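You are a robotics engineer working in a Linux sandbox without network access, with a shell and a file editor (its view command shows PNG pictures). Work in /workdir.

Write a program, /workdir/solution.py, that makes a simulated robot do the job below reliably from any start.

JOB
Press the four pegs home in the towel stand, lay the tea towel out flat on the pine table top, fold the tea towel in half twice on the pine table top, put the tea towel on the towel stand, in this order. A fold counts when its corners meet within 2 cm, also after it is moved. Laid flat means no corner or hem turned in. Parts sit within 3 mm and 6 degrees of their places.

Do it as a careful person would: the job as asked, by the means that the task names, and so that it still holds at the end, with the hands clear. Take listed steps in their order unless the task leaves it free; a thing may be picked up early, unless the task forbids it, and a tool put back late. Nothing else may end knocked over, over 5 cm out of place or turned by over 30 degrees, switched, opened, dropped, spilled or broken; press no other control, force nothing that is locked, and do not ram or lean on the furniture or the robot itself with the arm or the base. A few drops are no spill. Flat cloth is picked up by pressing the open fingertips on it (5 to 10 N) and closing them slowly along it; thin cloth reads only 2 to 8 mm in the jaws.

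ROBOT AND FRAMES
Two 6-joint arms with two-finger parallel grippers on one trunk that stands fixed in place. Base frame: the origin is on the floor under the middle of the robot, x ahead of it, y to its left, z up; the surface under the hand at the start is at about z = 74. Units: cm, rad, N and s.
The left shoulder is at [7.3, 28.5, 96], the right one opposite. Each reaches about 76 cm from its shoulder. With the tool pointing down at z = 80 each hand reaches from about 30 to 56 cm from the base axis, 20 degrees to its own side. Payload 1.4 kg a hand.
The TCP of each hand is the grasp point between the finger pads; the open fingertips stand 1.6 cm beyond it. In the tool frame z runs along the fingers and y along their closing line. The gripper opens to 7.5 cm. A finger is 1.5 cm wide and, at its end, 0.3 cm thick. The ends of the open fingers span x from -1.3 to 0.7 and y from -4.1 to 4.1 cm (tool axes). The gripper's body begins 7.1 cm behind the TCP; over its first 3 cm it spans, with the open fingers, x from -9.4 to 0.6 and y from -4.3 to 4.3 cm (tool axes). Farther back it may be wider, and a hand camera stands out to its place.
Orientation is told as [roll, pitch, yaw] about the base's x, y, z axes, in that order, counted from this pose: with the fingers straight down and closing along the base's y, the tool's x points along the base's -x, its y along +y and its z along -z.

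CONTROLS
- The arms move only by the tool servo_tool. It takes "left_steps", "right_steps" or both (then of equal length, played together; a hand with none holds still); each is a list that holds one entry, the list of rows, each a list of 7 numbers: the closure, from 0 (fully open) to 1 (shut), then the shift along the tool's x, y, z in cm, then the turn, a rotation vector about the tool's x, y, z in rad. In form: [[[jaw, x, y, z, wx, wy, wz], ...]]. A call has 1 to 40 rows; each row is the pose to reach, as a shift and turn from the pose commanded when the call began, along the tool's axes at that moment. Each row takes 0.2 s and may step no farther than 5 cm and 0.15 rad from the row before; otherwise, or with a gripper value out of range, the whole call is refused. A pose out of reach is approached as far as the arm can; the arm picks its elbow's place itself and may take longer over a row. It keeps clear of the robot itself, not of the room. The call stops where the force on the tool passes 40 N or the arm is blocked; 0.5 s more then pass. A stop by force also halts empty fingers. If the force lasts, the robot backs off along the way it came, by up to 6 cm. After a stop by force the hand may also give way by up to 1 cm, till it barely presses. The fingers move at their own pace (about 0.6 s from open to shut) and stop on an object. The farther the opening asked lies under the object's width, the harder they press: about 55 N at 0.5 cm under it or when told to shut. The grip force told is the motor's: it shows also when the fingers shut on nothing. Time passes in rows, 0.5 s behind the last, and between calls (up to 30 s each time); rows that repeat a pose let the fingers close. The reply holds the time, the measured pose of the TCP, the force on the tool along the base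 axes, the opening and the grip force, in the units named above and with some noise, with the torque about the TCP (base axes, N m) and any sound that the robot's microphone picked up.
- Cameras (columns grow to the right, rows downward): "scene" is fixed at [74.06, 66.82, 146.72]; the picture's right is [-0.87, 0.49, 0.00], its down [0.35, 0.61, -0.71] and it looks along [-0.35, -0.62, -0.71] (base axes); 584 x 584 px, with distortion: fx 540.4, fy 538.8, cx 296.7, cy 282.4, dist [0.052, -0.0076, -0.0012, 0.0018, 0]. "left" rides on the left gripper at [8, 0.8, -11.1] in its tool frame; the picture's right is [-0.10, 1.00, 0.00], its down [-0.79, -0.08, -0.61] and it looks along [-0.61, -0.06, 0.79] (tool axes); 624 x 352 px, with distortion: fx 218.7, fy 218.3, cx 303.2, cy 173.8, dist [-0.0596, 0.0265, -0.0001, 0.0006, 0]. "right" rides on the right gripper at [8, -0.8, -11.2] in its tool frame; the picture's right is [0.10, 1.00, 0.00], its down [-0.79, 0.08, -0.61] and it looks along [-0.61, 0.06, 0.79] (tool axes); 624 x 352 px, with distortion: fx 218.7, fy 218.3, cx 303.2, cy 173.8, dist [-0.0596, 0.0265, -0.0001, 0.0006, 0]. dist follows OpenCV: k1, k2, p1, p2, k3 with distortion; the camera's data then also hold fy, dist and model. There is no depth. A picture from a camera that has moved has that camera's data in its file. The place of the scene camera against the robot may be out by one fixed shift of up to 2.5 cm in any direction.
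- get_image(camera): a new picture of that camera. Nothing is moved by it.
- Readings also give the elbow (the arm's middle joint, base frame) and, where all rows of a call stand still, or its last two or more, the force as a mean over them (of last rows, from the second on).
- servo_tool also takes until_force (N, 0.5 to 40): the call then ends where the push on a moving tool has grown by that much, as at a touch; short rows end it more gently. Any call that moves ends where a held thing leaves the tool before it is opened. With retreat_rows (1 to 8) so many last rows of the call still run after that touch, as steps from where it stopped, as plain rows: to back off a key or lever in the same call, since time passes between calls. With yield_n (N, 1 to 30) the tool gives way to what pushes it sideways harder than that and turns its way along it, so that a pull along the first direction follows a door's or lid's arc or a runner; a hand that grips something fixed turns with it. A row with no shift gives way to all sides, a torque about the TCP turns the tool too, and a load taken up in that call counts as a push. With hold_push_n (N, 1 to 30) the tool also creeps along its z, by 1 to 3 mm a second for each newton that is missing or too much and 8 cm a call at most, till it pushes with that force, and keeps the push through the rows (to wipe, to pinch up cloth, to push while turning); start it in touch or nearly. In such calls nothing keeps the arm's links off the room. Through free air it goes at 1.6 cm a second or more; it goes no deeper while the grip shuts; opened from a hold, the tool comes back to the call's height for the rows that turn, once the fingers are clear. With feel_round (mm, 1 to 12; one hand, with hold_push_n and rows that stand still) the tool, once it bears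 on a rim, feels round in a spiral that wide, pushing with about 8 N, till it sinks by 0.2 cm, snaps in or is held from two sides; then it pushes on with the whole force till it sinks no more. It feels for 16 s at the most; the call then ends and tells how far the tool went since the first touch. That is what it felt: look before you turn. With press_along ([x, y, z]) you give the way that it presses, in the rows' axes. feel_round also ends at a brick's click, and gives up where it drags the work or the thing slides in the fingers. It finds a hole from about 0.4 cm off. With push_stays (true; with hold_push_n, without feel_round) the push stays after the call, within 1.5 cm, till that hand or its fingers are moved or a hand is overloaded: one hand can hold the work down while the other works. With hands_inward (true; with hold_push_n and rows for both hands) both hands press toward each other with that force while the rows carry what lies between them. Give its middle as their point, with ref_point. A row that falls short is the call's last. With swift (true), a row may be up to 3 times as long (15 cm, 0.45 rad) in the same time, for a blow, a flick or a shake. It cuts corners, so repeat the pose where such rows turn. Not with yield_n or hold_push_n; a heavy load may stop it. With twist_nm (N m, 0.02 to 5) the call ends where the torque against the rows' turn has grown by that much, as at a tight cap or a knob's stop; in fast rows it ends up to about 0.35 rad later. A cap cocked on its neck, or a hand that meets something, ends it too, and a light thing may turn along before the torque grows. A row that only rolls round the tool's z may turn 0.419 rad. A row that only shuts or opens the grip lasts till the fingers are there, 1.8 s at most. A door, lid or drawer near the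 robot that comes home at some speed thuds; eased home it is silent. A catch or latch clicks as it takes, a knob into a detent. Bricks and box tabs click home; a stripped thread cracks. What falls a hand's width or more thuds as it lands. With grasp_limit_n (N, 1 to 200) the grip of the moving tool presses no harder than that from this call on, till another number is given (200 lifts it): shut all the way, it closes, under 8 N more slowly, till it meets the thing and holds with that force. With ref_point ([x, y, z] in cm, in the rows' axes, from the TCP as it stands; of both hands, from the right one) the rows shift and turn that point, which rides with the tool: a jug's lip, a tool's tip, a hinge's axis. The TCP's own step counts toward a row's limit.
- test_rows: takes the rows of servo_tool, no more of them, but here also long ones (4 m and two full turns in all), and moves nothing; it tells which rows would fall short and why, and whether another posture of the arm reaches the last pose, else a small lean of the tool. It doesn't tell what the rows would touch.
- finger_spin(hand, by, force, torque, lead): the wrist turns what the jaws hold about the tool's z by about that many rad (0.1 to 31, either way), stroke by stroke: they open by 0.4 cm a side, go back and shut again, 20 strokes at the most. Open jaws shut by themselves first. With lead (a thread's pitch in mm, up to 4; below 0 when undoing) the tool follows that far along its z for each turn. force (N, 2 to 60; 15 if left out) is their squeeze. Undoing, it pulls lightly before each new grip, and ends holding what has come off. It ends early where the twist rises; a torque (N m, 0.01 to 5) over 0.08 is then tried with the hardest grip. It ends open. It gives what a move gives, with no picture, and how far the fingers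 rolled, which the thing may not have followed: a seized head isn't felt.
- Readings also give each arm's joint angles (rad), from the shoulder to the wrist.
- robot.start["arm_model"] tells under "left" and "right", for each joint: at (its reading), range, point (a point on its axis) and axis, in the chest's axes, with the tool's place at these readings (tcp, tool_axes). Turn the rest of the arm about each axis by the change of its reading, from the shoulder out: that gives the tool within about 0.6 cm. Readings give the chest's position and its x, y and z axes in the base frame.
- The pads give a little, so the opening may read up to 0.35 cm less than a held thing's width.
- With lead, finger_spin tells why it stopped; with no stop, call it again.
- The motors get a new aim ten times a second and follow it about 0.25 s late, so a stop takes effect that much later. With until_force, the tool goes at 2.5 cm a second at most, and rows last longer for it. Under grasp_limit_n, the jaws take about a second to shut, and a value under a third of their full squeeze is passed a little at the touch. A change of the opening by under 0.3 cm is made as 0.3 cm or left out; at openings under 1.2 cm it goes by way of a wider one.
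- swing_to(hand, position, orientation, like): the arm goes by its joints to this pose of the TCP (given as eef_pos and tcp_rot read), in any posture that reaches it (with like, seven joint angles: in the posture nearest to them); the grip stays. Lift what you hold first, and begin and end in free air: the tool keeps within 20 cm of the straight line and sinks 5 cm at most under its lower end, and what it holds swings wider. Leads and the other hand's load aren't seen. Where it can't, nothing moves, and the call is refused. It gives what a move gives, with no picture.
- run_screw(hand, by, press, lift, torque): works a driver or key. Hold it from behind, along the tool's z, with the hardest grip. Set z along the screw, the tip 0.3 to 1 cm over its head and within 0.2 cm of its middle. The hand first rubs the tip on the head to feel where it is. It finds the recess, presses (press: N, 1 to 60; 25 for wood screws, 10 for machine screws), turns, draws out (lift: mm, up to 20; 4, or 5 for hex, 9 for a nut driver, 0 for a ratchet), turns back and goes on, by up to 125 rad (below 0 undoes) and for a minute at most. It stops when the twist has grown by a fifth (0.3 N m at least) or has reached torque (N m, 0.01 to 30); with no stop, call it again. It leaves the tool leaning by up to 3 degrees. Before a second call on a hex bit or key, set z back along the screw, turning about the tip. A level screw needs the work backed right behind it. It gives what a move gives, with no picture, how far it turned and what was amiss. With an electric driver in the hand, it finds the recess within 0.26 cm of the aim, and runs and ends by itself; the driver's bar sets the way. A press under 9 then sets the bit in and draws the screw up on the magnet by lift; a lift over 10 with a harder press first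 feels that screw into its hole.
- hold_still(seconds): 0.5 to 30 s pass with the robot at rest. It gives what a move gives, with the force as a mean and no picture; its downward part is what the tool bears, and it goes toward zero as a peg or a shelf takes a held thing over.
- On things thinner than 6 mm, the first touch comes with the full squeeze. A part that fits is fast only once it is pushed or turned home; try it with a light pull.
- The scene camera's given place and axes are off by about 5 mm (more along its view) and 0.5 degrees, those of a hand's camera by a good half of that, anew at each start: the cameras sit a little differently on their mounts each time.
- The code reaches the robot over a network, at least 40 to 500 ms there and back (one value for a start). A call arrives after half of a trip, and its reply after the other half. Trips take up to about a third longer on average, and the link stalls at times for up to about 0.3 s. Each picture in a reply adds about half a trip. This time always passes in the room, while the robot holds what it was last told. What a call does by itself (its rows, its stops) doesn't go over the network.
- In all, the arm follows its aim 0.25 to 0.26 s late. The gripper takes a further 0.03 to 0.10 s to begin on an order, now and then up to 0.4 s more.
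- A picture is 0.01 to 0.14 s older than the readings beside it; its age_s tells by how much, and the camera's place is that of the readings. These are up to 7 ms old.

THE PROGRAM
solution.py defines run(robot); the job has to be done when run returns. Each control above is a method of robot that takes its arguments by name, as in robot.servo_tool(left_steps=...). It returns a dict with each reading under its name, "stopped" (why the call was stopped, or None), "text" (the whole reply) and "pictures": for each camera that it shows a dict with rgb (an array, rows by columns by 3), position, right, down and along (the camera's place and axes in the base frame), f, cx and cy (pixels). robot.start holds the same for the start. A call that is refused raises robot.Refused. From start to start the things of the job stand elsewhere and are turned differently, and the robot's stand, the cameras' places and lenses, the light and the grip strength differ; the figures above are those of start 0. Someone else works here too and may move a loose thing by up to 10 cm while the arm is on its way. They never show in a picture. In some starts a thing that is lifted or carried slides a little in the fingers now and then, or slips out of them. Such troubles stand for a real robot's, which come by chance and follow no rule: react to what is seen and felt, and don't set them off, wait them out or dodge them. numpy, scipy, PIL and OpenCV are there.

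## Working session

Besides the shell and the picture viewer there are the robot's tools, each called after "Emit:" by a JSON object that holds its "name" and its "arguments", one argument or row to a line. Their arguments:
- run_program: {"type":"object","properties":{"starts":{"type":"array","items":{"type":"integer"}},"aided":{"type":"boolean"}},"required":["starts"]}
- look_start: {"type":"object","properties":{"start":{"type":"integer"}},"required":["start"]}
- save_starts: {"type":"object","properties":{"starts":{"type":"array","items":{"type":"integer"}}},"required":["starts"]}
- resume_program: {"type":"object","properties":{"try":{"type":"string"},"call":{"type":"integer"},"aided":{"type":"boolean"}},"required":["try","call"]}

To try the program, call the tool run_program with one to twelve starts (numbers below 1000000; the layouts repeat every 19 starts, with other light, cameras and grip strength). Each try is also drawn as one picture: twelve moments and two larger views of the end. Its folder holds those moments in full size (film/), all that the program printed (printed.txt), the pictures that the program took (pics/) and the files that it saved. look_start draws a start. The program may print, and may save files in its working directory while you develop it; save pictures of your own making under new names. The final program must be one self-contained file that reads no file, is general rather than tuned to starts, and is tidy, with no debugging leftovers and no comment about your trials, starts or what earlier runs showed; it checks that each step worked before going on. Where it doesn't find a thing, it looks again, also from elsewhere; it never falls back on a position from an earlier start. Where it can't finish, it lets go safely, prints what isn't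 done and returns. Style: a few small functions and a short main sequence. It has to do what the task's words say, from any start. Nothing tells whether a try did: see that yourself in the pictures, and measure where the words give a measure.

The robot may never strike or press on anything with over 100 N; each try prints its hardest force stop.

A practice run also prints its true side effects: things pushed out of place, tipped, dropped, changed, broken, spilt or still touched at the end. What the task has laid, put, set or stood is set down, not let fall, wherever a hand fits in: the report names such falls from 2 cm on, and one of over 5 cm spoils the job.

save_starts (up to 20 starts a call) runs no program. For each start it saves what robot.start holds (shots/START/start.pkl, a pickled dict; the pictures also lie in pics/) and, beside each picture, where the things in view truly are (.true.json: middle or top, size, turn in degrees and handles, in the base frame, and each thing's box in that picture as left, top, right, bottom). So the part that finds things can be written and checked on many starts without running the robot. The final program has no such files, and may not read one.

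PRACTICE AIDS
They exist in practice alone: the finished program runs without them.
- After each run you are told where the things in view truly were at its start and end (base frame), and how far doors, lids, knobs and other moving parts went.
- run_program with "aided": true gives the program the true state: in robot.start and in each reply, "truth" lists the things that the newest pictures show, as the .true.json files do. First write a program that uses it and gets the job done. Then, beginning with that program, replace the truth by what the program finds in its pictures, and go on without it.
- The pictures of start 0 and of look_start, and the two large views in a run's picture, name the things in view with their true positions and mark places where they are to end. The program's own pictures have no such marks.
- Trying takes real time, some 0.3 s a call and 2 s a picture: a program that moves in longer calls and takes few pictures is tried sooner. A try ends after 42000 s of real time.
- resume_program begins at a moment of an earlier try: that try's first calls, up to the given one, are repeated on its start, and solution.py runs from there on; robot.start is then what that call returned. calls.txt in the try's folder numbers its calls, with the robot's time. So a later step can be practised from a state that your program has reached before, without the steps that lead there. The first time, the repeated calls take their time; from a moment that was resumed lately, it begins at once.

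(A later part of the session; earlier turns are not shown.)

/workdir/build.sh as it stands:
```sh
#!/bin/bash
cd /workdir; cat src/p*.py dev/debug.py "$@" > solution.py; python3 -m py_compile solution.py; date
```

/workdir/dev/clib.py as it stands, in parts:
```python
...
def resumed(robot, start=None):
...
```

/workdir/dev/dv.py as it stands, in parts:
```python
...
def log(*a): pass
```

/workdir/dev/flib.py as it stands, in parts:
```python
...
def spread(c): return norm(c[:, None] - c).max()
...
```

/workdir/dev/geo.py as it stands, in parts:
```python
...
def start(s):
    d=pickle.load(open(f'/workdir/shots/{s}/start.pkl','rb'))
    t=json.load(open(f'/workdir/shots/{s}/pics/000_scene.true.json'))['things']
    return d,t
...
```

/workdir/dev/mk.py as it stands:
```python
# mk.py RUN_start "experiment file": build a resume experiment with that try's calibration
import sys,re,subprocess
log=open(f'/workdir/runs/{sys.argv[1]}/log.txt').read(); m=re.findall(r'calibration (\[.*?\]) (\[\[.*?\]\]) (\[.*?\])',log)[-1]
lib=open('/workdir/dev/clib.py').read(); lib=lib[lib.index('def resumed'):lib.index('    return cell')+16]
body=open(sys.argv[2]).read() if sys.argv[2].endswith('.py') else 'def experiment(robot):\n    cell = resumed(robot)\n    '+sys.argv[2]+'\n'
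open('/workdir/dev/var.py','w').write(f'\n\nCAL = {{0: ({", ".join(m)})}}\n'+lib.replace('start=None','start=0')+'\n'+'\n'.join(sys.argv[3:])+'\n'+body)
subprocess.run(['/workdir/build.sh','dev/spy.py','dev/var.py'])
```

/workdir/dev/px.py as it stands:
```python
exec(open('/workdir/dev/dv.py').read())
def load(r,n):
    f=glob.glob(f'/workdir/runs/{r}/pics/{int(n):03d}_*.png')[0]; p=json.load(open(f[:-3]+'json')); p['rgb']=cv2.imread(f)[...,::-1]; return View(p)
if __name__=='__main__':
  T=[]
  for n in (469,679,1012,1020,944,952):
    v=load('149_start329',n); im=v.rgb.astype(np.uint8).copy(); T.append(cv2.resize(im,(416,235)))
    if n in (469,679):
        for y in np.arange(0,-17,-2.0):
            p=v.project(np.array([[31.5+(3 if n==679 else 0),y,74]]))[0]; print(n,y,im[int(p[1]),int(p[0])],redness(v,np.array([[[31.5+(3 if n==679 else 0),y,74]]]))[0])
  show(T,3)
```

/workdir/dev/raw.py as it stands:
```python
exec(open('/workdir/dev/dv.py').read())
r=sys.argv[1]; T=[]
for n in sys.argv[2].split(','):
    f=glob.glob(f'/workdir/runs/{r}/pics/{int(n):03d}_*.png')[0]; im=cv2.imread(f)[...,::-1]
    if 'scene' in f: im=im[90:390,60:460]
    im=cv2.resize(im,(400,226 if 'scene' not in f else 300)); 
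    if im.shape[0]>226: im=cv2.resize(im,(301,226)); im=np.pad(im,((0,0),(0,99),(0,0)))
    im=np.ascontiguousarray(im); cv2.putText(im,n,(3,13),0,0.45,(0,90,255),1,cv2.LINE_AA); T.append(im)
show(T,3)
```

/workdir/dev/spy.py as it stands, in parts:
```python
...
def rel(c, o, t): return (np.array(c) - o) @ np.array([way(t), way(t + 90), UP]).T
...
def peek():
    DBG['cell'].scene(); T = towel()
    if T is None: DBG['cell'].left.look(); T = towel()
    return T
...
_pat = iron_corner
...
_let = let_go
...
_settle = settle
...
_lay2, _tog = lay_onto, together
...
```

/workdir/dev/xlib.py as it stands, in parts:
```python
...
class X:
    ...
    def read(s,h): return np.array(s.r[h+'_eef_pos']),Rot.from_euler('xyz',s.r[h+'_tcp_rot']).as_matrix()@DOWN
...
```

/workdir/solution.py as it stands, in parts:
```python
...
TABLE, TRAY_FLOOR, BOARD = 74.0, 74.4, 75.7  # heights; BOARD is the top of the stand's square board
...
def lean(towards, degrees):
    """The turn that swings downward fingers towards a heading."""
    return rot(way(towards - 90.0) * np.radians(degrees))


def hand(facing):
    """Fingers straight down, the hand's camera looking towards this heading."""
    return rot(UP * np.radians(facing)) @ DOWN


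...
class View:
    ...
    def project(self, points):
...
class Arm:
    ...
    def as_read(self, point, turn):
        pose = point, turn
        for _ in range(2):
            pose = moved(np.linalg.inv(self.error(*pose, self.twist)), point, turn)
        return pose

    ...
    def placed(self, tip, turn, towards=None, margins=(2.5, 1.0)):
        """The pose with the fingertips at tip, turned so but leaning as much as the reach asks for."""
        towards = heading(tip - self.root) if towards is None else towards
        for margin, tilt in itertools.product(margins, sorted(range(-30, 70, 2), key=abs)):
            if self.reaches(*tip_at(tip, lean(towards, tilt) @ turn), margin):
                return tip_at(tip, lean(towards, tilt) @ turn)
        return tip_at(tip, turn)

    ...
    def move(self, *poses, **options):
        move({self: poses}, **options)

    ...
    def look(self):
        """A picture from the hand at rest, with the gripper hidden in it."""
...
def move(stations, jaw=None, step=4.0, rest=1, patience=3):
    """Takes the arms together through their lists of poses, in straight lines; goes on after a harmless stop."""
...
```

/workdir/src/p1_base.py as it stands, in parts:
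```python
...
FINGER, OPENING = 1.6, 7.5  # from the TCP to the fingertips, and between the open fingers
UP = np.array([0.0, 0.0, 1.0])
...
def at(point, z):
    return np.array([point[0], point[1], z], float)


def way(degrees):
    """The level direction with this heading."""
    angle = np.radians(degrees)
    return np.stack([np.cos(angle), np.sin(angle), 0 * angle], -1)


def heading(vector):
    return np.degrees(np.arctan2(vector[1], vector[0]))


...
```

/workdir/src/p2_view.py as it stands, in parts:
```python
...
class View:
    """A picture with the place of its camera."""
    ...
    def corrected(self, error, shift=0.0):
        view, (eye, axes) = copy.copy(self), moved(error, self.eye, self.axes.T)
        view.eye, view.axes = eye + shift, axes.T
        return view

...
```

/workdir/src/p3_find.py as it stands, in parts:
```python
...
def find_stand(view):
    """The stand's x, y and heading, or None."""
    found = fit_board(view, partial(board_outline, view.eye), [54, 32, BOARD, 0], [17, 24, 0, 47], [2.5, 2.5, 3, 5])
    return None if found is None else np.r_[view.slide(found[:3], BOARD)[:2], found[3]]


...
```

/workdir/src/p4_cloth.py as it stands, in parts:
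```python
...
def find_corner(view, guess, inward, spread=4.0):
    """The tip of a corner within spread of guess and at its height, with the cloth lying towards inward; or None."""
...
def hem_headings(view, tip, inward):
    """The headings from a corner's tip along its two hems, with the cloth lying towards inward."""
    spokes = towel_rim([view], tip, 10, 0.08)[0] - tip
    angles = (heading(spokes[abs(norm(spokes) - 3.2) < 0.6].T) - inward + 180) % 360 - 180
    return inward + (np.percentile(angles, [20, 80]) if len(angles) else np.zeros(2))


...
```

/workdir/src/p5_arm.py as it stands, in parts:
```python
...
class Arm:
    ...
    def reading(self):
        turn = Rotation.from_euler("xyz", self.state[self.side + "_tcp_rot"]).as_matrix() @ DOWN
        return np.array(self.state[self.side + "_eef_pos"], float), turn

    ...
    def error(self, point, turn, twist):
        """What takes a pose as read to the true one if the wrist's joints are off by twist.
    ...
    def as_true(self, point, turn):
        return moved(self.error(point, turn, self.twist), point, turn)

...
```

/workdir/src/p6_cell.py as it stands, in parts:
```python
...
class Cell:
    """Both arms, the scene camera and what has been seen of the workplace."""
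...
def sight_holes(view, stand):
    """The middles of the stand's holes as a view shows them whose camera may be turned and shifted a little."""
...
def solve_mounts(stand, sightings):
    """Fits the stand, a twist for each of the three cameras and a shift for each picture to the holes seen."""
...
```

```bash
cd /workdir; cat > dev/st3.py <<'E'
exec(open('/workdir/dev/dv.py').read())
def tb(c,t=0):
    c=np.array(c); d=(c[0]+c[3]-c[1]-c[2])/2; return np.array([d@way(t),d@way(t+90)])
R=[]
for run in sys.argv[1].split(','):
  for d in sorted(glob.glob(f'/workdir/runs/{run}_start*')):
    D=[json.loads(l) for l in open(d+'/data.jsonl')]
    i=[k for k,x in enumerate(D) if x['kind']=='fold2']
    if not i: continue
    i=i[-1]; f=D[i]; E=D[i:]; fa=[x for x in E if x['kind']=='face']
    c=f['course']; inw=min(c+45,15); F=np.array([way(c),way(c+90)])[:,:2]
    rim=(np.array(f['rim'])-f['S'][:2])@F.T
    o=[rim[(rim@w).argmax()] for w in ([1,-1],[1,1],[-1,1])]
    push=tb(fa[0]['at'],c-inw)[0]-tb(f['miss'])[0]
    R.append(np.r_[int(run),int(d[-3:]),c,np.ravel(o),tb(f['miss'])[0],push,tb(f['miss'])[0]+push])
for r in sorted(R,key=lambda r:r[-1]): print('%d %d %4.0f | %4.1f %4.1f | %4.1f %4.1f | %4.1f %4.1f | %5.2f %5.2f %5.2f'%tuple(r))
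R=np.array(R); print(np.corrcoef(R.T)[-2:,2:])
E
python3 dev/st3.py 130,133,137
```

```text
133 283  -20 | 15.4 -1.1 | 13.8 20.3 | -1.1 19.2 | -1.09 -0.68 -1.77
133 281  -21 | 14.8 -1.6 | 15.3 19.2 | -0.1 19.7 | -0.26 -1.26 -1.52
133 234  -18 | 15.0 -0.9 | 14.3 19.2 | -0.4 19.2 |  0.27 -1.36 -1.09
133 285  -23 | 15.0 -0.9 | 15.3 18.9 |  0.1 19.9 |  0.27 -1.30 -1.03
137 297  -15 | 15.6 -1.2 | 15.5 18.9 | -0.2 19.3 | -0.91 -0.02 -0.93
130 258  -16 | 15.1 -0.3 | 15.0 19.6 | -0.8 19.9 | -0.47 -0.41 -0.89
137 290  -11 | 15.3 -1.2 | 15.8 18.7 |  0.2 19.8 | -0.85 -0.02 -0.88
133 259  -23 | 14.6 -0.4 | 15.3 19.4 | -0.5 20.0 |  0.17 -1.03 -0.86
130 250  -16 | 15.7 -1.2 | 14.5 18.3 | -0.2 19.7 | -0.30 -0.45 -0.75
130 256  -14 | 15.8 -1.7 | 15.5 18.8 |  0.3 19.5 | -0.24 -0.42 -0.66
133 273  -19 | 16.0 -1.1 | 15.2 19.4 | -0.3 19.6 |  0.00 -0.51 -0.51
137 293  -17 | 16.0 -1.6 | 15.8 18.9 |  0.0 19.2 | -0.41 -0.09 -0.50
130 254  -12 | 15.8 -1.7 | 15.8 18.3 |  0.6 19.6 | -0.27 -0.21 -0.48
137 298  -17 | 15.9 -0.9 | 15.3 19.0 | -0.3 19.8 | -0.36 -0.10 -0.47
130 248  -13 | 15.9 -1.4 | 14.8 18.7 | -0.1 19.4 | -0.26 -0.17 -0.43
137 287  -11 | 16.0 -1.2 | 14.6 18.8 | -0.3 18.1 | -0.36 -0.05 -0.41
133 279  -22 | 16.2 -1.1 | 14.9 19.9 | -0.8 18.7 |  0.02 -0.30 -0.29
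137 289  -17 | 15.3 -0.9 | 15.5 19.1 |  0.0 19.8 |  0.21 -0.42 -0.21
137 294  -16 | 16.4 -1.0 | 15.3 19.0 |  0.1 19.7 | -0.08 -0.04 -0.13
137 288  -17 | 16.3 -1.0 | 15.7 19.1 | -0.0 19.9 |  0.04 -0.17 -0.13
137 291  -16 | 16.0 -1.3 | 15.7 18.5 | -0.1 19.8 |  0.13 -0.17 -0.04
133 286  -17 | 16.8 -0.8 | 14.2 20.0 | -0.7 19.4 |  0.15 -0.18 -0.03
133 262  -14 | 15.0 -1.9 | 16.1 18.3 |  0.7 19.3 |  0.83 -0.85 -0.01
130 247  -17 | 16.0 -1.8 | 16.6 18.6 |  0.4 19.5 |  0.10 -0.06  0.04
133 257  -16 | 15.0 -0.8 | 14.7 18.4 | -0.3 19.5 |  0.48 -0.44  0.04
137 292  -15 | 16.5 -1.0 | 15.8 19.0 |  0.1 19.9 |  0.49 -0.44  0.05
137 296  -18 | 16.2 -2.6 | 16.0 18.3 |  1.5 19.0 |  0.55 -0.31  0.23
137 295  -21 | 16.3 -1.7 | 14.9 19.2 |  0.3 19.2 |  0.36  0.00  0.37
133 284  -12 | 15.5 -0.6 | 15.1 19.3 | -0.6 19.9 |  0.36  0.02  0.38
133 269  -19 | 14.6 -0.6 | 15.5 19.1 | -0.0 19.6 |  1.31 -0.87  0.45
130 253  -15 | 16.7 -0.9 | 15.4 18.9 | -0.3 19.7 |  0.66 -0.18  0.47
130 257  -17 | 16.7 -2.2 | 16.9 18.5 |  0.9 19.2 |  0.74 -0.12  0.63
130 255  -10 | 16.0 -2.4 | 16.9 17.7 |  1.3 19.7 |  0.88 -0.20  0.67
130 251  -13 | 15.6 -1.2 | 16.6 18.8 |  0.2 19.9 |  0.81 -0.10  0.71
[[ 0.57  0.68 -0.22  0.25 -0.18  0.13 -0.14 -0.15  1.    0.5 ]
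 [ 0.34  0.46 -0.28  0.54 -0.4   0.48  0.05  0.78  0.5   1.  ]]
```

Emit:
{"name": "save_starts", "arguments": {
  "starts": [323,326]
}}

```text
shots/323: start.pkl, pics/000_scene.true.json, pics/000_right.true.json, pics/000_left.true.json
shots/326: start.pkl, pics/000_scene.true.json, pics/000_right.true.json, pics/000_left.true.json
```

```bash
cd /workdir
sed -n '505,556p' runs/149_start323/calls.txt | awk '{printf "%s:%s:%s ", $1,$2,substr($4,1,4)}'; echo; echo; sed -n '470,512p' runs/149_start326/calls.txt | awk '{printf "%s:%s:%s ", $1,$2,substr($4,1,4)}'; echo; tail -1 runs/149_start326/calls.txt; cat runs/149_start323/pics/562_right.json; cat dev/debug.py; cat src/p1_base.py | sed -n '1,93p'
```

```text
505:820.9:serv 506:822.0:serv 507:823.3:hold 508:823.5:get_ 509:825.0:hold 510:825.2:get_ 511:829.8:serv 512:838.7:serv 513:840.1:serv 514:841.3:hold 515:841.6:get_ 516:843.0:hold 517:843.3:get_ 518:846.9:serv 519:848.1:hold 520:848.4:get_ 521:849.9:serv 522:851.0:serv 523:852.2:serv 524:853.3:serv 525:854.5:serv 526:855.6:serv 527:857.0:serv 528:859.6:serv 529:863.5:serv 530:865.9:serv 531:868.4:serv 532:869.4:swin 533:873.0:serv 534:874.2:hold 535:874.4:get_ 536:876.4:serv 537:878.1:serv 538:879.9:serv 539:881.4:serv 540:883.1:serv 541:884.9:serv 542:888.5:serv 543:888.7:get_ 544:889.2:get_ 545:894.2:serv 546:895.5:hold 547:895.7:get_ 548:898.5:serv 549:900.2:serv 550:901.8:serv 551:903.0:serv 552:904.7:serv 553:906.3:serv 554:907.5:hold 555:907.8:get_ 556:910.5:serv 

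470:837.0:get_ 471:840.8:serv 472:842.1:hold 473:842.5:get_ 474:844.2:serv 475:845.5:serv 476:846.8:serv 477:848.0:serv 478:849.3:serv 479:850.8:serv 480:853.5:serv 481:857.6:serv 482:860.0:serv 483:862.8:serv 484:866.4:serv 485:867.8:hold 486:868.2:get_ 487:870.3:serv 488:872.2:serv 489:874.2:serv 490:875.9:serv 491:877.8:serv 492:879.6:serv 493:883.1:serv 494:883.5:get_ 495:884.1:get_ 496:889.3:serv 497:890.6:hold 498:891.0:get_ 499:894.0:serv 500:895.9:serv 501:897.4:serv 502:898.6:serv 503:900.0:serv 504:901.9:serv 505:903.5:serv 506:904.9:hold 507:905.2:get_ 508:908.1:serv 509:910.1:serv 510:911.5:serv 511:912.8:serv 512:914.7:serv 
554 994.6 s get_image
{"position": [40.43, -26.91, 94.27], "right": [-0.9958, 0.0287, -0.0873], "down": [-0.0649, 0.4535, 0.8889], "along": [0.0651, 0.8908, -0.4496], "f": 218.7, "cx": 303.2, "cy": 173.8, "fy": 218.3, "dist": [-0.0596, 0.0265, -0.0001, 0.0006, 0], "model": "radial", "age_s": 0.048}

# ---- dev wrapper
import pickle, time, traceback
np.set_printoptions(precision=2, suppress=True, linewidth=200)
DBG = dict(n=0, clock=0, truth=None, fits=[], views=[], calls=0)
LOG = open('log.txt', 'w')
def truth(name):
    return [t for t in DBG['truth'] or [] if t['name'] == name and 'centre' in t]
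def log(*a):
    print(f"{DBG['clock']:6.1f} c{DBG['calls']} p{DBG['n']}", *[round(float(x), 2) if isinstance(x, (float, np.floating)) else (x.round(2).tolist() if isinstance(x, np.ndarray) else x) for x in a], file=LOG, flush=True)
def note(view, outline, merit, x):
    DBG['fits'].append((DBG['n'], view.project(outline), float(merit), np.array(x)))
_fit = fit
def fit(view, outline, *a, **k):
    r = _fit(view, outline, *a, **k); note(view, outline(r[0][None])[0], r[1], r[0]); return r
class Spy:
    def __init__(s, robot): s.r = robot; s.start = robot.start; s.Refused = robot.Refused; DBG['truth'] = robot.start.get('truth')
    def __getattr__(s, name):
        def f(**kw):
            r = getattr(s.r, name)(**kw); DBG['clock'] = r.get('clock', DBG['clock']); DBG['calls'] += 1
            if name == 'get_image': DBG['truth'] = r.get('truth')
            w = [r.get(h + '_gripper_width') for h in ('left', 'right')]; o = DBG.get('w', w); DBG['w'] = [b if a is None else a for a, b in zip(w, o)]
            if any(a is not None and b is not None and 0.05 < b < 0.9 and a < 0.9 and abs(a - b) > 0.025 for a, b in zip(w, o)): log('  width', o, w, r.get('left_finger_force'), r.get('right_finger_force'))
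            if r.get('heard') or r.get('stopped'): log('  !!', name, r.get('heard'), r.get('stopped'))
            for k in r:
                if 'out of reach' in k: log('  !!', k, r[k])
            return r
        return f
def _spy_view(f):
    def g(self, *a, **k):
        v = f(self, *a, **k); DBG['n'] += 1
        d = dict(v.__dict__); d['rgb'] = v.rgb.astype(np.uint8); d['truth'] = DBG['truth']; d['clock'] = DBG['clock']
        if isinstance(self, Arm): d['pose'] = self.pose(); d['width'] = self.width(); d['q'] = self.state[self.side + '_joint angles']; d['read'] = self.reading()
        pickle.dump(d, open(f"v{DBG['n']:03d}_{getattr(self, 'side', 'scene')}.pkl", 'wb'))
        return v
    return g
Arm.look = _spy_view(Arm.look); Cell.scene = _spy_view(Cell.scene)
_run = run
def run(robot):
    t = time.time()
    try:
        (experiment if 'experiment' in globals() else _run)(Spy(robot))
    except Exception:
        log(traceback.format_exc()); print(traceback.format_exc().splitlines()[-1][:150])
    pickle.dump(DBG['fits'], open('fits.pk', 'wb')); print('real s', int(time.time() - t))
def pegs_near(arm):
    P = truth('pine peg')
    if not P: return ''
    p, R = arm.pose(); t = min(P, key=lambda t: norm(t['centre'] - p)); c = np.array(t['centre']); S = truth('towel stand'); d = ''
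    if S:
        H = square([*S[0]['centre'][:2], S[0]['yaw']], HOLE_HALF, BOARD); d = H[norm(H - c).argmin()] - c; d = d[:2].round(2).tolist() if norm(d[:2]) < 3 else ''
    return f"[true {t['centre']} tilt {t['tilt']} inhand {(R.T @ (c - p)).round(1).tolist()} tohole {d}]"
"""Presses the pegs into the towel stand, lays the tea towel out flat, folds it twice and puts it on the stand.

Lengths are in cm, in the base frame. Headings, leans and tilts are in degrees, rotation vectors in rad.
"""
import contextlib
import copy
import itertools
import re
from functools import partial, reduce

import cv2
import numpy as np
from scipy.optimize import least_squares
from scipy.spatial.transform import Rotation

TABLE, TRAY_FLOOR, BOARD = 74.0, 74.4, 75.7  # heights; BOARD is the top of the stand's square board
BOARD_HALF, HOLE_HALF, HOLE_RADIUS = 14.0, 12.25, 0.92
PEG_LENGTH, PEG_RADIUS = 6.0, 0.9
NEAREST_PEG = 31.0  # the least x at which a peg rests on the table
TOWEL_LENGTH, TOWEL_WIDTH = 40.0, 34.0
TRAY = np.array([[4.5, 11, 0], [-4.5, 11, 0], [-4.5, -11, 0], [4.5, -11, 0]])
FINGER, OPENING = 1.6, 7.5  # from the TCP to the fingertips, and between the open fingers
UP = np.array([0.0, 0.0, 1.0])
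DOWN = np.diag([-1.0, 1.0, -1.0])  # the tool's axes with the fingers straight down
RANDOM = np.random.default_rng(0)


class Trouble(Exception):
    """A step could not be done."""


# ---------------------------------------------------------------- geometry

def rot(vector):
    return Rotation.from_rotvec(np.array(vector, float)).as_matrix()


def rotvec(matrix):
    return Rotation.from_matrix(matrix).as_rotvec()


def norm(vector):
    return np.linalg.norm(vector, axis=-1)


def unit(vector):
    return vector / (norm(vector)[..., None] + 1e-9)


def at(point, z):
    return np.array([point[0], point[1], z], float)


def way(degrees):
    """The level direction with this heading."""
    angle = np.radians(degrees)
    return np.stack([np.cos(angle), np.sin(angle), 0 * angle], -1)


def heading(vector):
    return np.degrees(np.arctan2(vector[1], vector[0]))


def motion(pivot, vector):
    """The turn by a rotation vector about pivot, as a 4 x 4 matrix."""
    matrix = np.eye(4)
    matrix[:3, :3] = rot(vector)
    matrix[:3, 3] = pivot - matrix[:3, :3] @ pivot
    return matrix


def moved(matrix, point, axes):
    """The pose after the motion that a 4 x 4 matrix gives."""
    return matrix[:3, :3] @ point + matrix[:3, 3], matrix[:3, :3] @ axes


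def lean(towards, degrees):
    """The turn that swings downward fingers towards a heading."""
    return rot(way(towards - 90.0) * np.radians(degrees))


def hand(facing):
    """Fingers straight down, the hand's camera looking towards this heading."""
    return rot(UP * np.radians(facing)) @ DOWN


def tip_at(tip, turn):
    """The pose with the fingertips at tip."""
    return tip - FINGER * turn[:, 2], turn


def between(first, last, share):
    return first[0] + share * (last[0] - first[0]), first[1] @ rot(share * rotvec(first[1].T @ last[1]))
```

```bash
cd /workdir; cat > dev/oc.py <<'E'
# oc.py RUN start : offline calibration of an unaided try, and the fold-2 numbers
__name__='x'
exec(open('/workdir/dev/px.py').read())
s=sys.argv[2]; r=f'{sys.argv[1]}_start{s}'
class Rb: pass
rb=Rb(); rb.start=pickle.load(open(f'/workdir/shots/{s}/start.pkl','rb')); cell=Cell(rb); M={}
for a in (cell.left,cell.right):
    v=View(rb.start['pictures'][a.side]); p,R=a.reading(); M[a]=(R.T@(v.eye-p),R.T@v.axes.T)
P=sorted((int(f.split('/')[-1].split('_')[0]),f.split('_')[-1][0]) for f in glob.glob(f'/workdir/runs/{r}/pics/*.png'))
def get(n):
    k=dict(P)[n]; a=cell.left if k=='l' else cell.right; v=load(r,n); R=Rotation.from_matrix(v.axes.T@M[a][1].T).as_matrix(); return a,v,(v.eye-R@M[a][0],R)
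Q=[p for p in P if p[0]>0]; stand=find_stand(load(r,Q[0][0])); S=[]
for n,k in Q[1:5]:
    a,v,rd=get(n); S.append((1+(a is cell.right),partial(a.error,*rd),v,sight_holes(v,stand)))
v=load(r,Q[5][0]); S.insert(0,(0,partial(motion,v.eye),v,sight_holes(v,stand)))
stand,tw,shift,cost=solve_mounts(stand,S); cell.left.twist,cell.right.twist=tw[1:]
line=f'calibration {stand.round(2).tolist()} {np.degrees(tw).round(2).tolist()} {shift.round(2).tolist()} {cost:.1f}'
print(line); open(f'/workdir/runs/{r}/log.txt','w').write(line+'\n')
def true(n):
    a,v,rd=get(n); p,R=a.as_true(*rd); return v.corrected(a.error(*rd,a.twist)),p+FINGER*R[:,2],R
k=max(i for i,p in enumerate(P) if p[1]=='r'); j=max(i for i,p in enumerate(P[:k]) if p[1]=='s'); m=min(i for i in range(j,k) if P[i][1]=='l')
g=np.array([30,-7.5,74.])
c0=find_corner(true(P[m-2][0])[0],g-[3,0,0],25,6); _,t0,R0=true(P[m-1][0]); print('grip corner',c0,'tip-corner',t0-c0,'lean',np.degrees(np.arccos(-R0[2,2])).round())
for i in range(m+1,k,2):
    if P[i][1]!='r': continue
    v,tr,_=true(P[i][0]); w,tl,_=true(P[i+1][0]); c=find_corner(v,g,31,11); e=find_corner(w,g+[0,0,.8]+19*way(76),-59,11); co=heading(e-c)-90; F=np.array([way(co),way(co+90),UP])
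    print(P[i],'corner',c,'end',e,'course',round(co,1),'R',tr,F@(tr-c),'L',tl,F@(tl-e),'span',((tl-tr)@way(76)).round(1),'hems',hem_headings(v,c,31))
v,tr,_=true(P[k][0]); c2=find_corner(v,c,co+45,3.5); print('close',F@(c2-c),'R',F@(tr-c))
for i in (1,4): print('top',F@(find_corner(true(P[k+i][0])[0],c,co+45,4)-c2))
E
python3 dev/oc.py 149 323; python3 dev/oc.py 149 326; sed -n '455,470p' runs/149_start326/calls.txt | awk '{printf "%s:%s:%s ", $1,$2,substr($4,1,4)}'; echo; sed -n '496,506p' runs/149_start323/calls.txt | awk '{printf "%s:%s:%s ", $1,$2,substr($4,1,4)}'; sed -n '60,200p' dev/spy.py
```

```text
calibration [48.35, 27.13, -3.72] [[0.38, -0.02, -0.21], [-0.6, -2.48, 3.47], [0.49, -0.48, -2.63]] [0.75, 1.55, -0.61] 4.0
grip corner [28.49 -9.55 74.  ] tip-corner [2.44 0.65 3.06] lean 34.0
calibration [51.57, 34.13, 24.49] [[0.5, 0.06, 0.09], [0.53, -1.49, -4.9], [1.51, 2.32, -5.67]] [0.46, 0.89, -1.0] 6.0
grip corner [27.75 -6.16 74.  ] tip-corner [3.58 1.18 3.24] lean 34.0
(516, 'r') corner [29.49 -6.79 74.  ] end [34.01 11.77 74.8 ] course -13.7 R [42.14 -9.   86.63] [12.81  0.85 12.63] L [44.15  6.18 86.4 ] [11.17 -3.03 11.6 ] span 15.2 hems [-19.1   80.02]
close [0.1  0.06 0.  ] R [3.59 1.69 4.26]
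top [-2.05 -0.19  0.  ]
top [-2.96  0.54  0.  ]
455:798.8:get_ 456:800.5:serv 457:803.3:serv 458:804.6:hold 459:805.0:get_ 460:807.1:serv 461:808.8:serv 462:816.5:serv 463:818.2:serv 464:822.9:serv 465:831.9:serv 466:833.2:serv 467:834.6:hold 468:835.0:get_ 469:836.6:hold 470:837.0:get_ 
496:796.7:serv 497:798.3:serv 498:799.5:hold 499:799.7:get_ 500:801.7:serv 501:803.4:serv 502:805.8:serv 503:807.4:serv 504:812.0:serv 505:820.9:serv 506:822.0:serv     T = peek(); c = np.array(T['own_corners']); rec('end', miss=rel(c, c.mean(0), cell.stand[2]), worst=float(spread(c)), centre=np.array(T['centre']) - at(cell.stand, BOARD), open=T['lies_open'])
wrap('put_on_stand', _end)
_close = close_slowly
def close_slowly(arm, pose):
    arm.look(); T = towel() or peek(); c = np.array(T['own_corners']); R = arm.pose()[1]; q = rel(c, arm.tip(), heading(-R[:, 0]))
    DBG['before'] = dict(at=q[norm(q) < 5], roll=round(float(np.degrees(np.arcsin(R[2, 1]))), 1), tilt=round(float(np.degrees(np.arcsin(R[2, 0])))), open=arm.width())
    _close(arm, pose)
_let = let_go
def let_go(*arms):
    for a in arms:
        a.look(); T = towel() or peek(); c = np.array(T['own_corners']); R = a.pose()[1]; t = heading(R[:, 2]); near = [i for i in range(4) if norm(c[i] - a.tip()) < 6]
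        rec('release', side=a.side, which=''.join('ABCD'[i] for i in near), jaws=((c - a.tip()) @ R)[near], at=rel(c[near], at(a.tip(), 74), t), h=float(a.tip()[2] - 74), miss=rel(a.tip(), DBG.get('tips', {}).get(a, a.tip()), t), t=round(float(t)), lean=round(float(np.degrees(np.arccos(-R[2, 2])))))
    _let(*arms); c2 = np.array(peek()['own_corners']); rec('flop', moved=c2 - c)
_draw = draw
def draw(vectors, *a):
    c0 = np.array(peek()['own_corners']); _draw(vectors, *a); c = np.array(peek()['own_corners']); t = truth('peg tray')
    rec('slide', asked=[v[:2].tolist() for v in vectors.values()], went=c - c0, tray=t and t[0]['centre'][:2])
_settle = settle
def settle(tips, *a, **k): DBG['tips'] = tips; _settle(tips, *a, **k)
def _ironed(r, *a):
    T = peek(); c = np.array(T['own_corners']); t = DBG['cell'].open_corner[1] + 45; rec('iron1', AD=rel(c[0], c[3], t), BC=rel(c[1], c[2], t), top=T['top_z'] - 74)
wrap('fold_once', _ironed)

# timeline of the lay-downs
def _tl(tag):
    T = peek(); c = DBG['cell']; rec('tl', tag=tag, fold=DBG['lay'], P=np.array(T['own_corners']) - [0, 0, 74], L=c.left.tip() - [0, 0, 74], R=c.right.tip() - [0, 0, 74], Lg=c.left.goal()[0] - c.left.pose()[0], Rg=c.right.goal()[0] - c.right.pose()[0])
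_lay2, _tog = lay_onto, together
def together(*a, **k):
    _tog(*a, **k)
    if DBG.get('lay') and not DBG.get('insettle'): _tl('move')
_settle2 = settle
def settle(*a, **k):
    DBG['insettle'] = 1
    try: _settle2(*a, **k)
    finally: DBG['insettle'] = 0
    if DBG.get('lay'): _tl('settled')
_mw = Arm.make_way
def _mw2(self):
    _mw(self)
    if DBG.get('lay'): _tl('away_' + self.side)
Arm.make_way = _mw2
def lay_onto(cell, tips, course, path, corner=None):
    DBG['lay'] = 1 if corner is None else 2
    try:
        rec('tl0', fold=DBG['lay'], course=float(course), Lt=tips[cell.left][0][:2], Rt=tips[cell.right][0][:2], corner=None if corner is None else corner[:2]); _tl('begin')
        _lay2(cell, tips, course, path, corner)
    finally: DBG['lay'] = 0Traceback (most recent call last):
  File "/workdir/dev/oc.py", line 28, in <module>
    v,tr,_=true(P[k][0]); c2=find_corner(v,c,co+45,3.5); print('close',F@(c2-c),'R',F@(tr-c))
                                           ^
NameError: name 'c' is not defined. Did you mean: 'c0'?
```

```bash
cd /workdir; sed -i 's/for i in range(m+1,k,2):/for i in range(m+1,k):/' dev/oc.py; python3 dev/oc.py 149 323; python3 dev/raw.py 149_start323 536,545,554,556,562,564
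```

```text
calibration [48.35, 27.13, -3.72] [[0.38, -0.02, -0.21], [-0.6, -2.48, 3.47], [0.49, -0.48, -2.63]] [0.75, 1.55, -0.61] 4.0
grip corner [28.49 -9.55 74.  ] tip-corner [2.44 0.65 3.06] lean 34.0
(554, 'r') corner [31.07 -5.59 74.  ] end [38.33 12.17 74.8 ] course -22.2 R [ 42.48 -11.23  86.32] [12.69 -0.91 12.32] L [44.98  6.11 86.48] [ 8.45 -3.09 11.68] span 17.4 hems [-26.34  72.52]
(562, 'r') corner [30.73 -7.4  74.  ] end [38.39 10.07 74.8 ] course -23.7 R [ 41.78 -13.96  86.4 ] [12.75 -1.57 12.4 ] L [44.32  3.41 86.52] [ 8.11 -3.71 11.72] span 17.5 hems [-27.41  71.57]
close [-0.34  0.62  0.  ] R [2.53 1.06 4.03]
top [ 0.3  -1.36  0.  ]
top [-1.99  0.3   0.  ]
```

View /workdir/view/a.png

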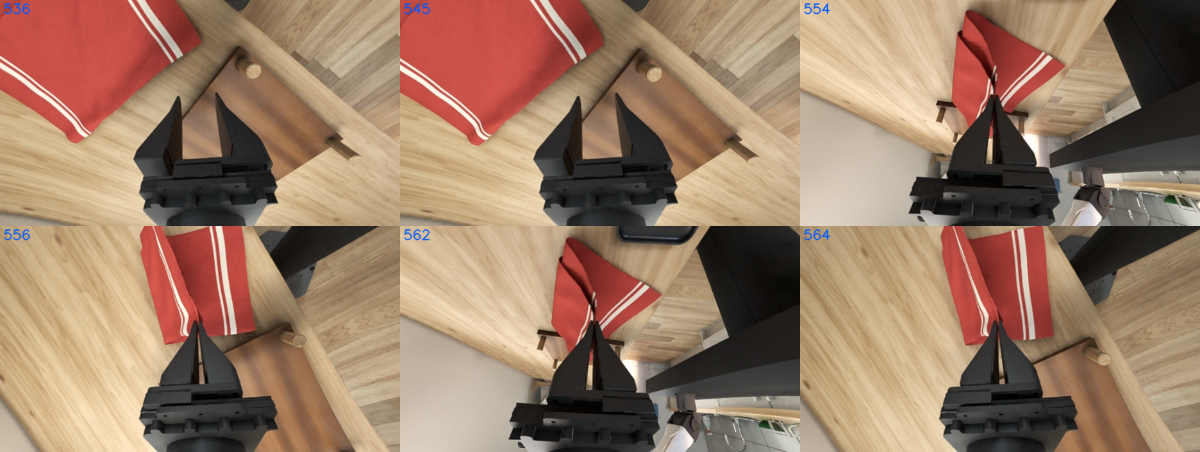

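```bash
cd /workdir; cat > dev/st4.py <<'E'
exec(open('/workdir/dev/dv.py').read())
R=[]
def tipof(d,n):
    v=pickle.load(open(glob.glob(f'{d}/v{n:03d}_right.pkl')[0],'rb')); p,T=v['pose']; return p+FINGER*T[:,2],v
for run in sys.argv[1].split(','):
  for d in sorted(glob.glob(f'/workdir/runs/{run}_start*')):
   try:
    D=[json.loads(l) for l in open(d+'/data.jsonl')]
    i=[k for k,x in enumerate(D) if x['kind']=='fold2']
    if not i: continue
    i=i[-1]; f=D[i]; c=f['course']
    j=[k for k,x in enumerate(D[:i]) if x['kind']=='face'][-1]; fa=D[j]; re_=D[j+1]; co=[x for x in D[:j] if x['kind']=='corner'][-1]
    t1,_=tipof(d,fa['n']); found=at(co['found'],74)
    tc=np.array(pickle.load(open(glob.glob(f"{d}/v{co['n']:03d}_*.pkl")[0],'rb'))['truth'] and [t for t in pickle.load(open(glob.glob(f"{d}/v{co['n']:03d}_*.pkl")[0],'rb'))['truth'] if t['name']=='tea towel'][0]['own_corners'])[[0,3]].mean(0)
    lip=tc-np.mean(fa['at'],0); depth=lip[:2]+re_['r']-found[:2]
    rl=[x for x in D[:i] if x['kind']=='release' and x['side']=='right'][-1]; t2,_=tipof(d,rl['n']); J=np.array(rl['jaws'])[[0,-1]].mean(0)
    M=np.array(f['miss'])[[0,3]].mean(0); top=np.array(f['S'])+M[0]*way(c)+M[1]*way(c+90)
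    R.append(np.r_[int(run),int(d[-3:]),c,fa['lean'],depth,(t1-found)[:2],(tc-found)[:2],-J[2],J[0],(t2-top)[:2],f['S'][0],rl['h']])
   except Exception as e: print(d,repr(e)[:60])
R=np.array(R); np.save('/tmp/R4.npy',R); N='run start course lean dx dy px py ex ey Jz Jx fx fy Sx h'.split()
print(len(R)); print(dict(zip(N[2:],zip(R.mean(0)[2:].round(2).tolist(),R.std(0)[2:].round(2).tolist()))))
def reg(y,xs):
    X=np.c_[R[:,[N.index(x) for x in xs.split()]],np.ones(len(R))]; Y=R[:,N.index(y)]; b=np.linalg.lstsq(X,Y,rcond=None)[0]; print(y,'~',xs,np.round(b,3),'res',round((Y-X@b).std(),2))
print('now x',(R[:,12]-R[:,4]).mean().round(2),(R[:,12]-R[:,4]).std().round(2),'y',(R[:,13]-R[:,5]).mean().round(2),(R[:,13]-R[:,5]).std().round(2))
for xs in ('dx','px','dx px','dx px course','dx px course lean Sx h','Jz'): reg('fx',xs)
for xs in ('dy','py','dy py','dy py course','dy py course dx','Jx'): reg('fy',xs)
reg('Jz','dx px')
E
python3 dev/st4.py 119,120,121,123,125,126,130,133,137
```

```text
102
{'course': (-16.38, 3.5), 'lean': (33.5, 2.34), 'dx': (1.89, 0.19), 'dy': (1.02, 0.13), 'px': (3.64, 0.25), 'py': (1.04, 0.18), 'ex': (-0.11, 0.25), 'ey': (0.18, 0.38), 'Jz': (2.22, 0.3), 'Jx': (0.62, 0.46), 'fx': (3.02, 0.37), 'fy': (0.74, 0.57), 'Sx': (29.94, 0.77), 'h': (1.78, 0.08)}
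now x 1.12 0.39 y -0.28 0.55
fx ~ dx [0.35 2.35] res 0.37
fx ~ px [0.14 2.5 ] res 0.37
fx ~ dx px [ 0.49 -0.14  2.59] res 0.36
fx ~ dx px course [ 0.49 -0.13 -0.    2.55] res 0.36
fx ~ dx px course lean Sx h [ 0.12  0.24 -0.    0.05  0.    0.32 -0.46] res 0.35
fx ~ Jz [0.78 1.29] res 0.29
fy ~ dy [ 1.12 -0.4 ] res 0.55
fy ~ py [0.61 0.1 ] res 0.55
fy ~ dy py [ 0.92  0.29 -0.5 ] res 0.54
fy ~ dy py course [0.73 0.34 0.04 0.34] res 0.52
fy ~ dy py course dx [ 0.27  0.2   0.04  0.57 -0.18] res 0.52
fy ~ Jx [0.88 0.19] res 0.39
Jz ~ dx px [0.18 0.18 1.21] res 0.29
```

```bash
cd /workdir; cat > dev/x_f3.py <<'E'
def experiment(robot):
    cell = resumed(robot); left, right = cell.left, cell.right
    left.jaw = right.jaw = 1.0
    span, aim, pull = S0['span'], at(S0['aim'], TABLE), 29.5
    held = partial(ends_held, cell, span + 0.9, aim)
    for arm, pose in held(-7.5, 34).items(): log('resync', arm.pose()[0] - pose[0]); arm.command = arm.as_read(*pose)
    _tog(held(-7.5, 25), held(0.5, 24), held(9.5, 20, 0.5), held(17.5, 13, 0.8), held(pull - 4, 7, 0.8), held(pull, 5, 0.8), *(held(pull - d, h, k) for d, h, k in V['back']), step=2)
    spot = np.array([29.5, -7.5, TABLE])
    corner = find_corner(right.look(), spot, 31, 11); end = find_corner(left.look(), spot + 0.8 * UP + 19 * way(76), -59, 11)
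    course = heading(end - corner) - 90; u, w = way(course), way(course + 90); c0 = np.array(peek()['own_corners'])[1:3].mean(0)
    tip = corner + at(S0['depth'], 0) + V.get('tip', 1.2) * way(0) - 0.6 * w
    turns = {left: lean(course - 35, 25) @ hand(course + 55), right: lean(0, 34) @ hand(90)}; shift = np.zeros(3)
    def places(ahead, height, lead=1.5, inn=0, lower=0):
        p = at(tip + shift, TABLE + height) + ahead * u
        return {left: p + (span - inn) * w - lead * u - lower * UP, right: p}
    def poses(*a): return {arm: arm.placed(p, turns[arm], margins=[2.3, 1.0]) for arm, p in places(*a).items()}
    _tog(*(poses(*p) for p in V['path']), step=1.5)
    seen = find_corner(right.look(), corner, course + 45, 3.5); shift = shift if seen is None else seen - corner
    c1 = np.array(peek()['own_corners'])[1:3].mean(0)
    *last, fin = V.get('last', ((0.5, 1.7), (0, 1.8)))
    _tog(*(poses(*p) for p in last), step=1.5)
    _settle(places(*fin), steps=5)
    _let(right, left)
    def offs():
        T = peek(); c = np.array(T['own_corners']); b = c[1:3].mean(0); q = rel(c[[0, 3]].mean(0), b, course); rim = rel(T['corners'], b, course)[:, :2]
        return 'top %4.1f %4.1f sp %.1f crease %.1f %.1f' % (q[0], q[1], spread(c), rim[(rim @ [1, -1]).argmax(), 0], rim[(rim @ [1, 1]).argmax(), 0]), b
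    a, c2 = offs(); _pat(left, corner, course + 45, course - 45); b, _ = offs()
    p = corner + 19 * w + 2 * u + 9 * UP; left.move(left.placed(p + 3 * way(course - 45), lean(course - 45, -10) @ hand(course - 45), margins=[1.0]), jaw=0.3); v = left.look()
    s = np.linspace(5, -5, 200); g = at(corner + 19 * w + 2 * u, TABLE + 0.4) + s[:, None, None] * u + s[None, :, None] * w; px = v.project(g).astype(np.float32)
    im = cv2.remap(v.rgb, px[..., 0], px[..., 1], cv2.INTER_CUBIC); im = np.clip(im + 1.5 * (im - cv2.GaussianBlur(im, (0, 0), 8)), 0, 255).astype(np.uint8)
    cv2.imwrite('crease.png', im[..., ::-1]); print(V['name'], 'course %.0f' % course, 'drag %.1f %.1f' % ((c1 - c0) @ u, (c2 - c1) @ u), a, '| ironed', b)
E
cat > dev/mk3.sh <<'E'
#!/bin/bash
cd /workdir
case $1 in 323) S="dict(span=16.8,aim=[29.06,-11.35],depth=[1.3,0.8])";; 326) S="dict(span=14.8,aim=[29.74,-6.53],depth=[1.87,1.3])";; esac
python3 dev/mk.py 149_start$1 dev/x_f3.py "S0=$S" "V=dict($2)"
E
chmod +x dev/mk3.sh
dev/mk3.sh 326 "name='base',back=((5,10,0),(11,13.5,1),(17,12.5,1.5)),path=((4.3,10.5),(2,7.3),(0.9,4))"
```

```text
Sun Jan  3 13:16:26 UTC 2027
```

Emit:
{"name": "resume_program", "arguments": {
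  "try": "149_start326",
  "call": 464,
  "aided": true
}}

```text
start 326: the program ran to its end; ended at 885 s after 34 calls; force stops 0; side effects: none; picture: runs/151_start326/film.png
truly, at the start (base frame, cm): towel stand middle [51.1, 34.1, 74.8], turned -65.0 degrees; pine peg middle [35.9, -23.4, 77.4], turned -89.0 degrees; pine peg middle [36.0, -28.6, 77.4], turned -89.0 degrees; pine peg middle [36.1, -33.8, 77.4], turned -89.0 degrees; pine peg middle [36.2, -39.0, 77.4], turned -89.0 degrees; tea towel middle [58.4, -30.1, 75.2], its own corners [[44.1, -16.2, 74.1], [46.0, -40.5, 74.1], [71.2, -42.8, 74.1], [70.9, -19.5, 74.1]], 48% lying open; pine table top top [69.5, 40.0, 74.0], turned -90.0 degrees; towel stand top [51.1, 34.1, 75.7], turned -65.0 degrees; peg tray middle [36.0, -31.2, 74.6], turned -89.0 degrees
truly, at the end (base frame, cm): towel stand middle [51.1, 34.1, 74.8], turned -65.0 degrees; pine peg middle [34.9, 40.0, 77.5], turned 1.0 degrees; pine peg middle [57.0, 50.3, 77.5], turned 11.0 degrees; pine peg middle [67.3, 28.2, 77.5], turned 0.0 degrees; pine peg middle [45.1, 17.9, 77.6], turned -5.0 degrees; tea towel middle [38.3, 0.1, 74.5], its own corners [[27.1, -5.4, 74.3], [28.4, -6.6, 74.0], [28.0, -6.6, 74.1], [26.9, -4.9, 74.1]], 27% lying open; pine table top top [69.5, 40.0, 74.0], turned -90.0 degrees; towel stand top [51.1, 34.1, 75.7], turned -65.0 degrees; peg tray middle [36.0, -31.2, 74.6], turned -89.0 degrees
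base course -14 drag 0.0 -0.8 top -0.8  0.8 sp 1.4 crease 14.7 16.9 | ironed top -1.5  1.1 sp 2.3 crease 14.8 17.2
real s 210
```

```bash
cd /workdir; ls runs | tail -3; cp runs/151_start326/crease.png /tmp/cr_base326.png; dev/mk3.sh 326 "name='early+low',back=((5,10,0),(11,13,1)),path=((9.7,11),(4.3,8.8),(2,6.2),(0.9,4))"
```

```text
149_start333
149_start334
151_start326
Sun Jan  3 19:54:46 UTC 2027
```

Emit:
{"name": "resume_program", "arguments": {
  "try": "149_start326",
  "call": 464,
  "aided": true
}}

```text
start 326: the program ran to its end; ended at 884 s after 33 calls; force stops 0; side effects: none; picture: runs/152_start326/film.png
truly, at the start (base frame, cm): towel stand middle [51.1, 34.1, 74.8], turned -65.0 degrees; pine peg middle [35.9, -23.4, 77.4], turned -89.0 degrees; pine peg middle [36.0, -28.6, 77.4], turned -89.0 degrees; pine peg middle [36.1, -33.8, 77.4], turned -89.0 degrees; pine peg middle [36.2, -39.0, 77.4], turned -89.0 degrees; tea towel middle [58.4, -30.1, 75.2], its own corners [[44.1, -16.2, 74.1], [46.0, -40.5, 74.1], [71.2, -42.8, 74.1], [70.9, -19.5, 74.1]], 48% lying open; pine table top top [69.5, 40.0, 74.0], turned -90.0 degrees; towel stand top [51.1, 34.1, 75.7], turned -65.0 degrees; peg tray middle [36.0, -31.2, 74.6], turned -89.0 degrees
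truly, at the end (base frame, cm): towel stand middle [51.1, 34.1, 74.8], turned -65.0 degrees; pine peg middle [34.9, 40.0, 77.5], turned 1.0 degrees; pine peg middle [57.0, 50.3, 77.5], turned 11.0 degrees; pine peg middle [67.3, 28.2, 77.5], turned 0.0 degrees; pine peg middle [45.1, 17.9, 77.6], turned -5.0 degrees; tea towel middle [39.0, 0.0, 74.5], its own corners [[28.5, -6.4, 74.6], [29.2, -7.1, 74.1], [28.9, -7.1, 74.3], [28.6, -6.0, 74.4]], 27% lying open; pine table top top [69.5, 40.0, 74.0], turned -90.0 degrees; towel stand top [51.1, 34.1, 75.7], turned -65.0 degrees; peg tray middle [36.0, -31.2, 74.6], turned -89.0 degrees
early+low course -14 drag 0.0 0.0 top -0.5  0.7 sp 1.2 crease 15.8 16.0 | ironed top -0.7  0.8 sp 1.3 crease 15.8 16.2
real s 124
```

```bash
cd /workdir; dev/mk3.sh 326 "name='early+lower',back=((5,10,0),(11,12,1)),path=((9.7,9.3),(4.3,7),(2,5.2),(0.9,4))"
```

```text
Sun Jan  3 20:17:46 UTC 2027
```

Emit:
{"name": "resume_program", "arguments": {
  "try": "149_start326",
  "call": 464,
  "aided": true
}}

```text
start 326: the program ran to its end; ended at 883 s after 33 calls; force stops 0; side effects: none; picture: runs/153_start326/film.png
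truly, at the start (base frame, cm): towel stand middle [51.1, 34.1, 74.8], turned -65.0 degrees; pine peg middle [35.9, -23.4, 77.4], turned -89.0 degrees; pine peg middle [36.0, -28.6, 77.4], turned -89.0 degrees; pine peg middle [36.1, -33.8, 77.4], turned -89.0 degrees; pine peg middle [36.2, -39.0, 77.4], turned -89.0 degrees; tea towel middle [58.4, -30.1, 75.2], its own corners [[44.1, -16.2, 74.1], [46.0, -40.5, 74.1], [71.2, -42.8, 74.1], [70.9, -19.5, 74.1]], 48% lying open; pine table top top [69.5, 40.0, 74.0], turned -90.0 degrees; towel stand top [51.1, 34.1, 75.7], turned -65.0 degrees; peg tray middle [36.0, -31.2, 74.6], turned -89.0 degrees
truly, at the end (base frame, cm): towel stand middle [51.1, 34.1, 74.8], turned -65.0 degrees; pine peg middle [34.9, 40.0, 77.5], turned 1.0 degrees; pine peg middle [57.0, 50.3, 77.5], turned 11.0 degrees; pine peg middle [67.3, 28.2, 77.5], turned 0.0 degrees; pine peg middle [45.1, 17.9, 77.6], turned -5.0 degrees; tea towel middle [39.2, 0.0, 74.5], its own corners [[28.8, -6.7, 74.6], [29.3, -7.2, 74.1], [29.0, -7.2, 74.3], [29.0, -6.3, 74.4]], 27% lying open; pine table top top [69.5, 40.0, 74.0], turned -90.0 degrees; towel stand top [51.1, 34.1, 75.7], turned -65.0 degrees; peg tray middle [36.0, -31.2, 74.6], turned -89.0 degrees
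early+lower course -14 drag 0.0 0.0 top -0.4  0.6 sp 1.0 crease 16.0 15.9 | ironed top -0.4  0.6 sp 1.0 crease 16.1 15.9
real s 126
```

```bash
cd /workdir; dev/mk3.sh 326 "name='lowest',back=((5,9,0),(11,10.5,1)),path=((9.7,7.3),(4.3,5.2),(0.9,4))"
```

```text
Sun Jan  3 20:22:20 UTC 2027
```

Emit:
{"name": "resume_program", "arguments": {
  "try": "149_start326",
  "call": 464,
  "aided": true
}}

```text
start 326: the program ran to its end; ended at 883 s after 33 calls; force stops 0; side effects: none; picture: runs/154_start326/film.png
truly, at the start (base frame, cm): towel stand middle [51.1, 34.1, 74.8], turned -65.0 degrees; pine peg middle [35.9, -23.4, 77.4], turned -89.0 degrees; pine peg middle [36.0, -28.6, 77.4], turned -89.0 degrees; pine peg middle [36.1, -33.8, 77.4], turned -89.0 degrees; pine peg middle [36.2, -39.0, 77.4], turned -89.0 degrees; tea towel middle [58.4, -30.1, 75.2], its own corners [[44.1, -16.2, 74.1], [46.0, -40.5, 74.1], [71.2, -42.8, 74.1], [70.9, -19.5, 74.1]], 48% lying open; pine table top top [69.5, 40.0, 74.0], turned -90.0 degrees; towel stand top [51.1, 34.1, 75.7], turned -65.0 degrees; peg tray middle [36.0, -31.2, 74.6], turned -89.0 degrees
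truly, at the end (base frame, cm): towel stand middle [51.1, 34.1, 74.8], turned -65.0 degrees; pine peg middle [34.9, 40.0, 77.5], turned 1.0 degrees; pine peg middle [57.0, 50.3, 77.5], turned 11.0 degrees; pine peg middle [67.3, 28.2, 77.5], turned 0.0 degrees; pine peg middle [45.1, 17.9, 77.6], turned -5.0 degrees; tea towel middle [39.2, 0.1, 74.6], its own corners [[28.8, -6.6, 74.6], [29.3, -7.1, 74.1], [28.9, -7.1, 74.3], [28.9, -6.2, 74.4]], 26% lying open; pine table top top [69.5, 40.0, 74.0], turned -90.0 degrees; towel stand top [51.1, 34.1, 75.7], turned -65.0 degrees; peg tray middle [36.0, -31.2, 74.6], turned -89.0 degrees
lowest course -14 drag 0.0 0.1 top -0.4  0.7 sp 1.0 crease 16.0 15.7 | ironed top -0.4  0.6 sp 1.0 crease 16.1 15.9
real s 149
```

```bash
cd /workdir; dev/mk3.sh 323 "name='early+lower',back=((5,10,0),(11,12,1)),path=((9.7,9.3),(4.3,7),(2,5.2),(0.9,4))"
```

```text
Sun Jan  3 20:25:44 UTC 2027
```

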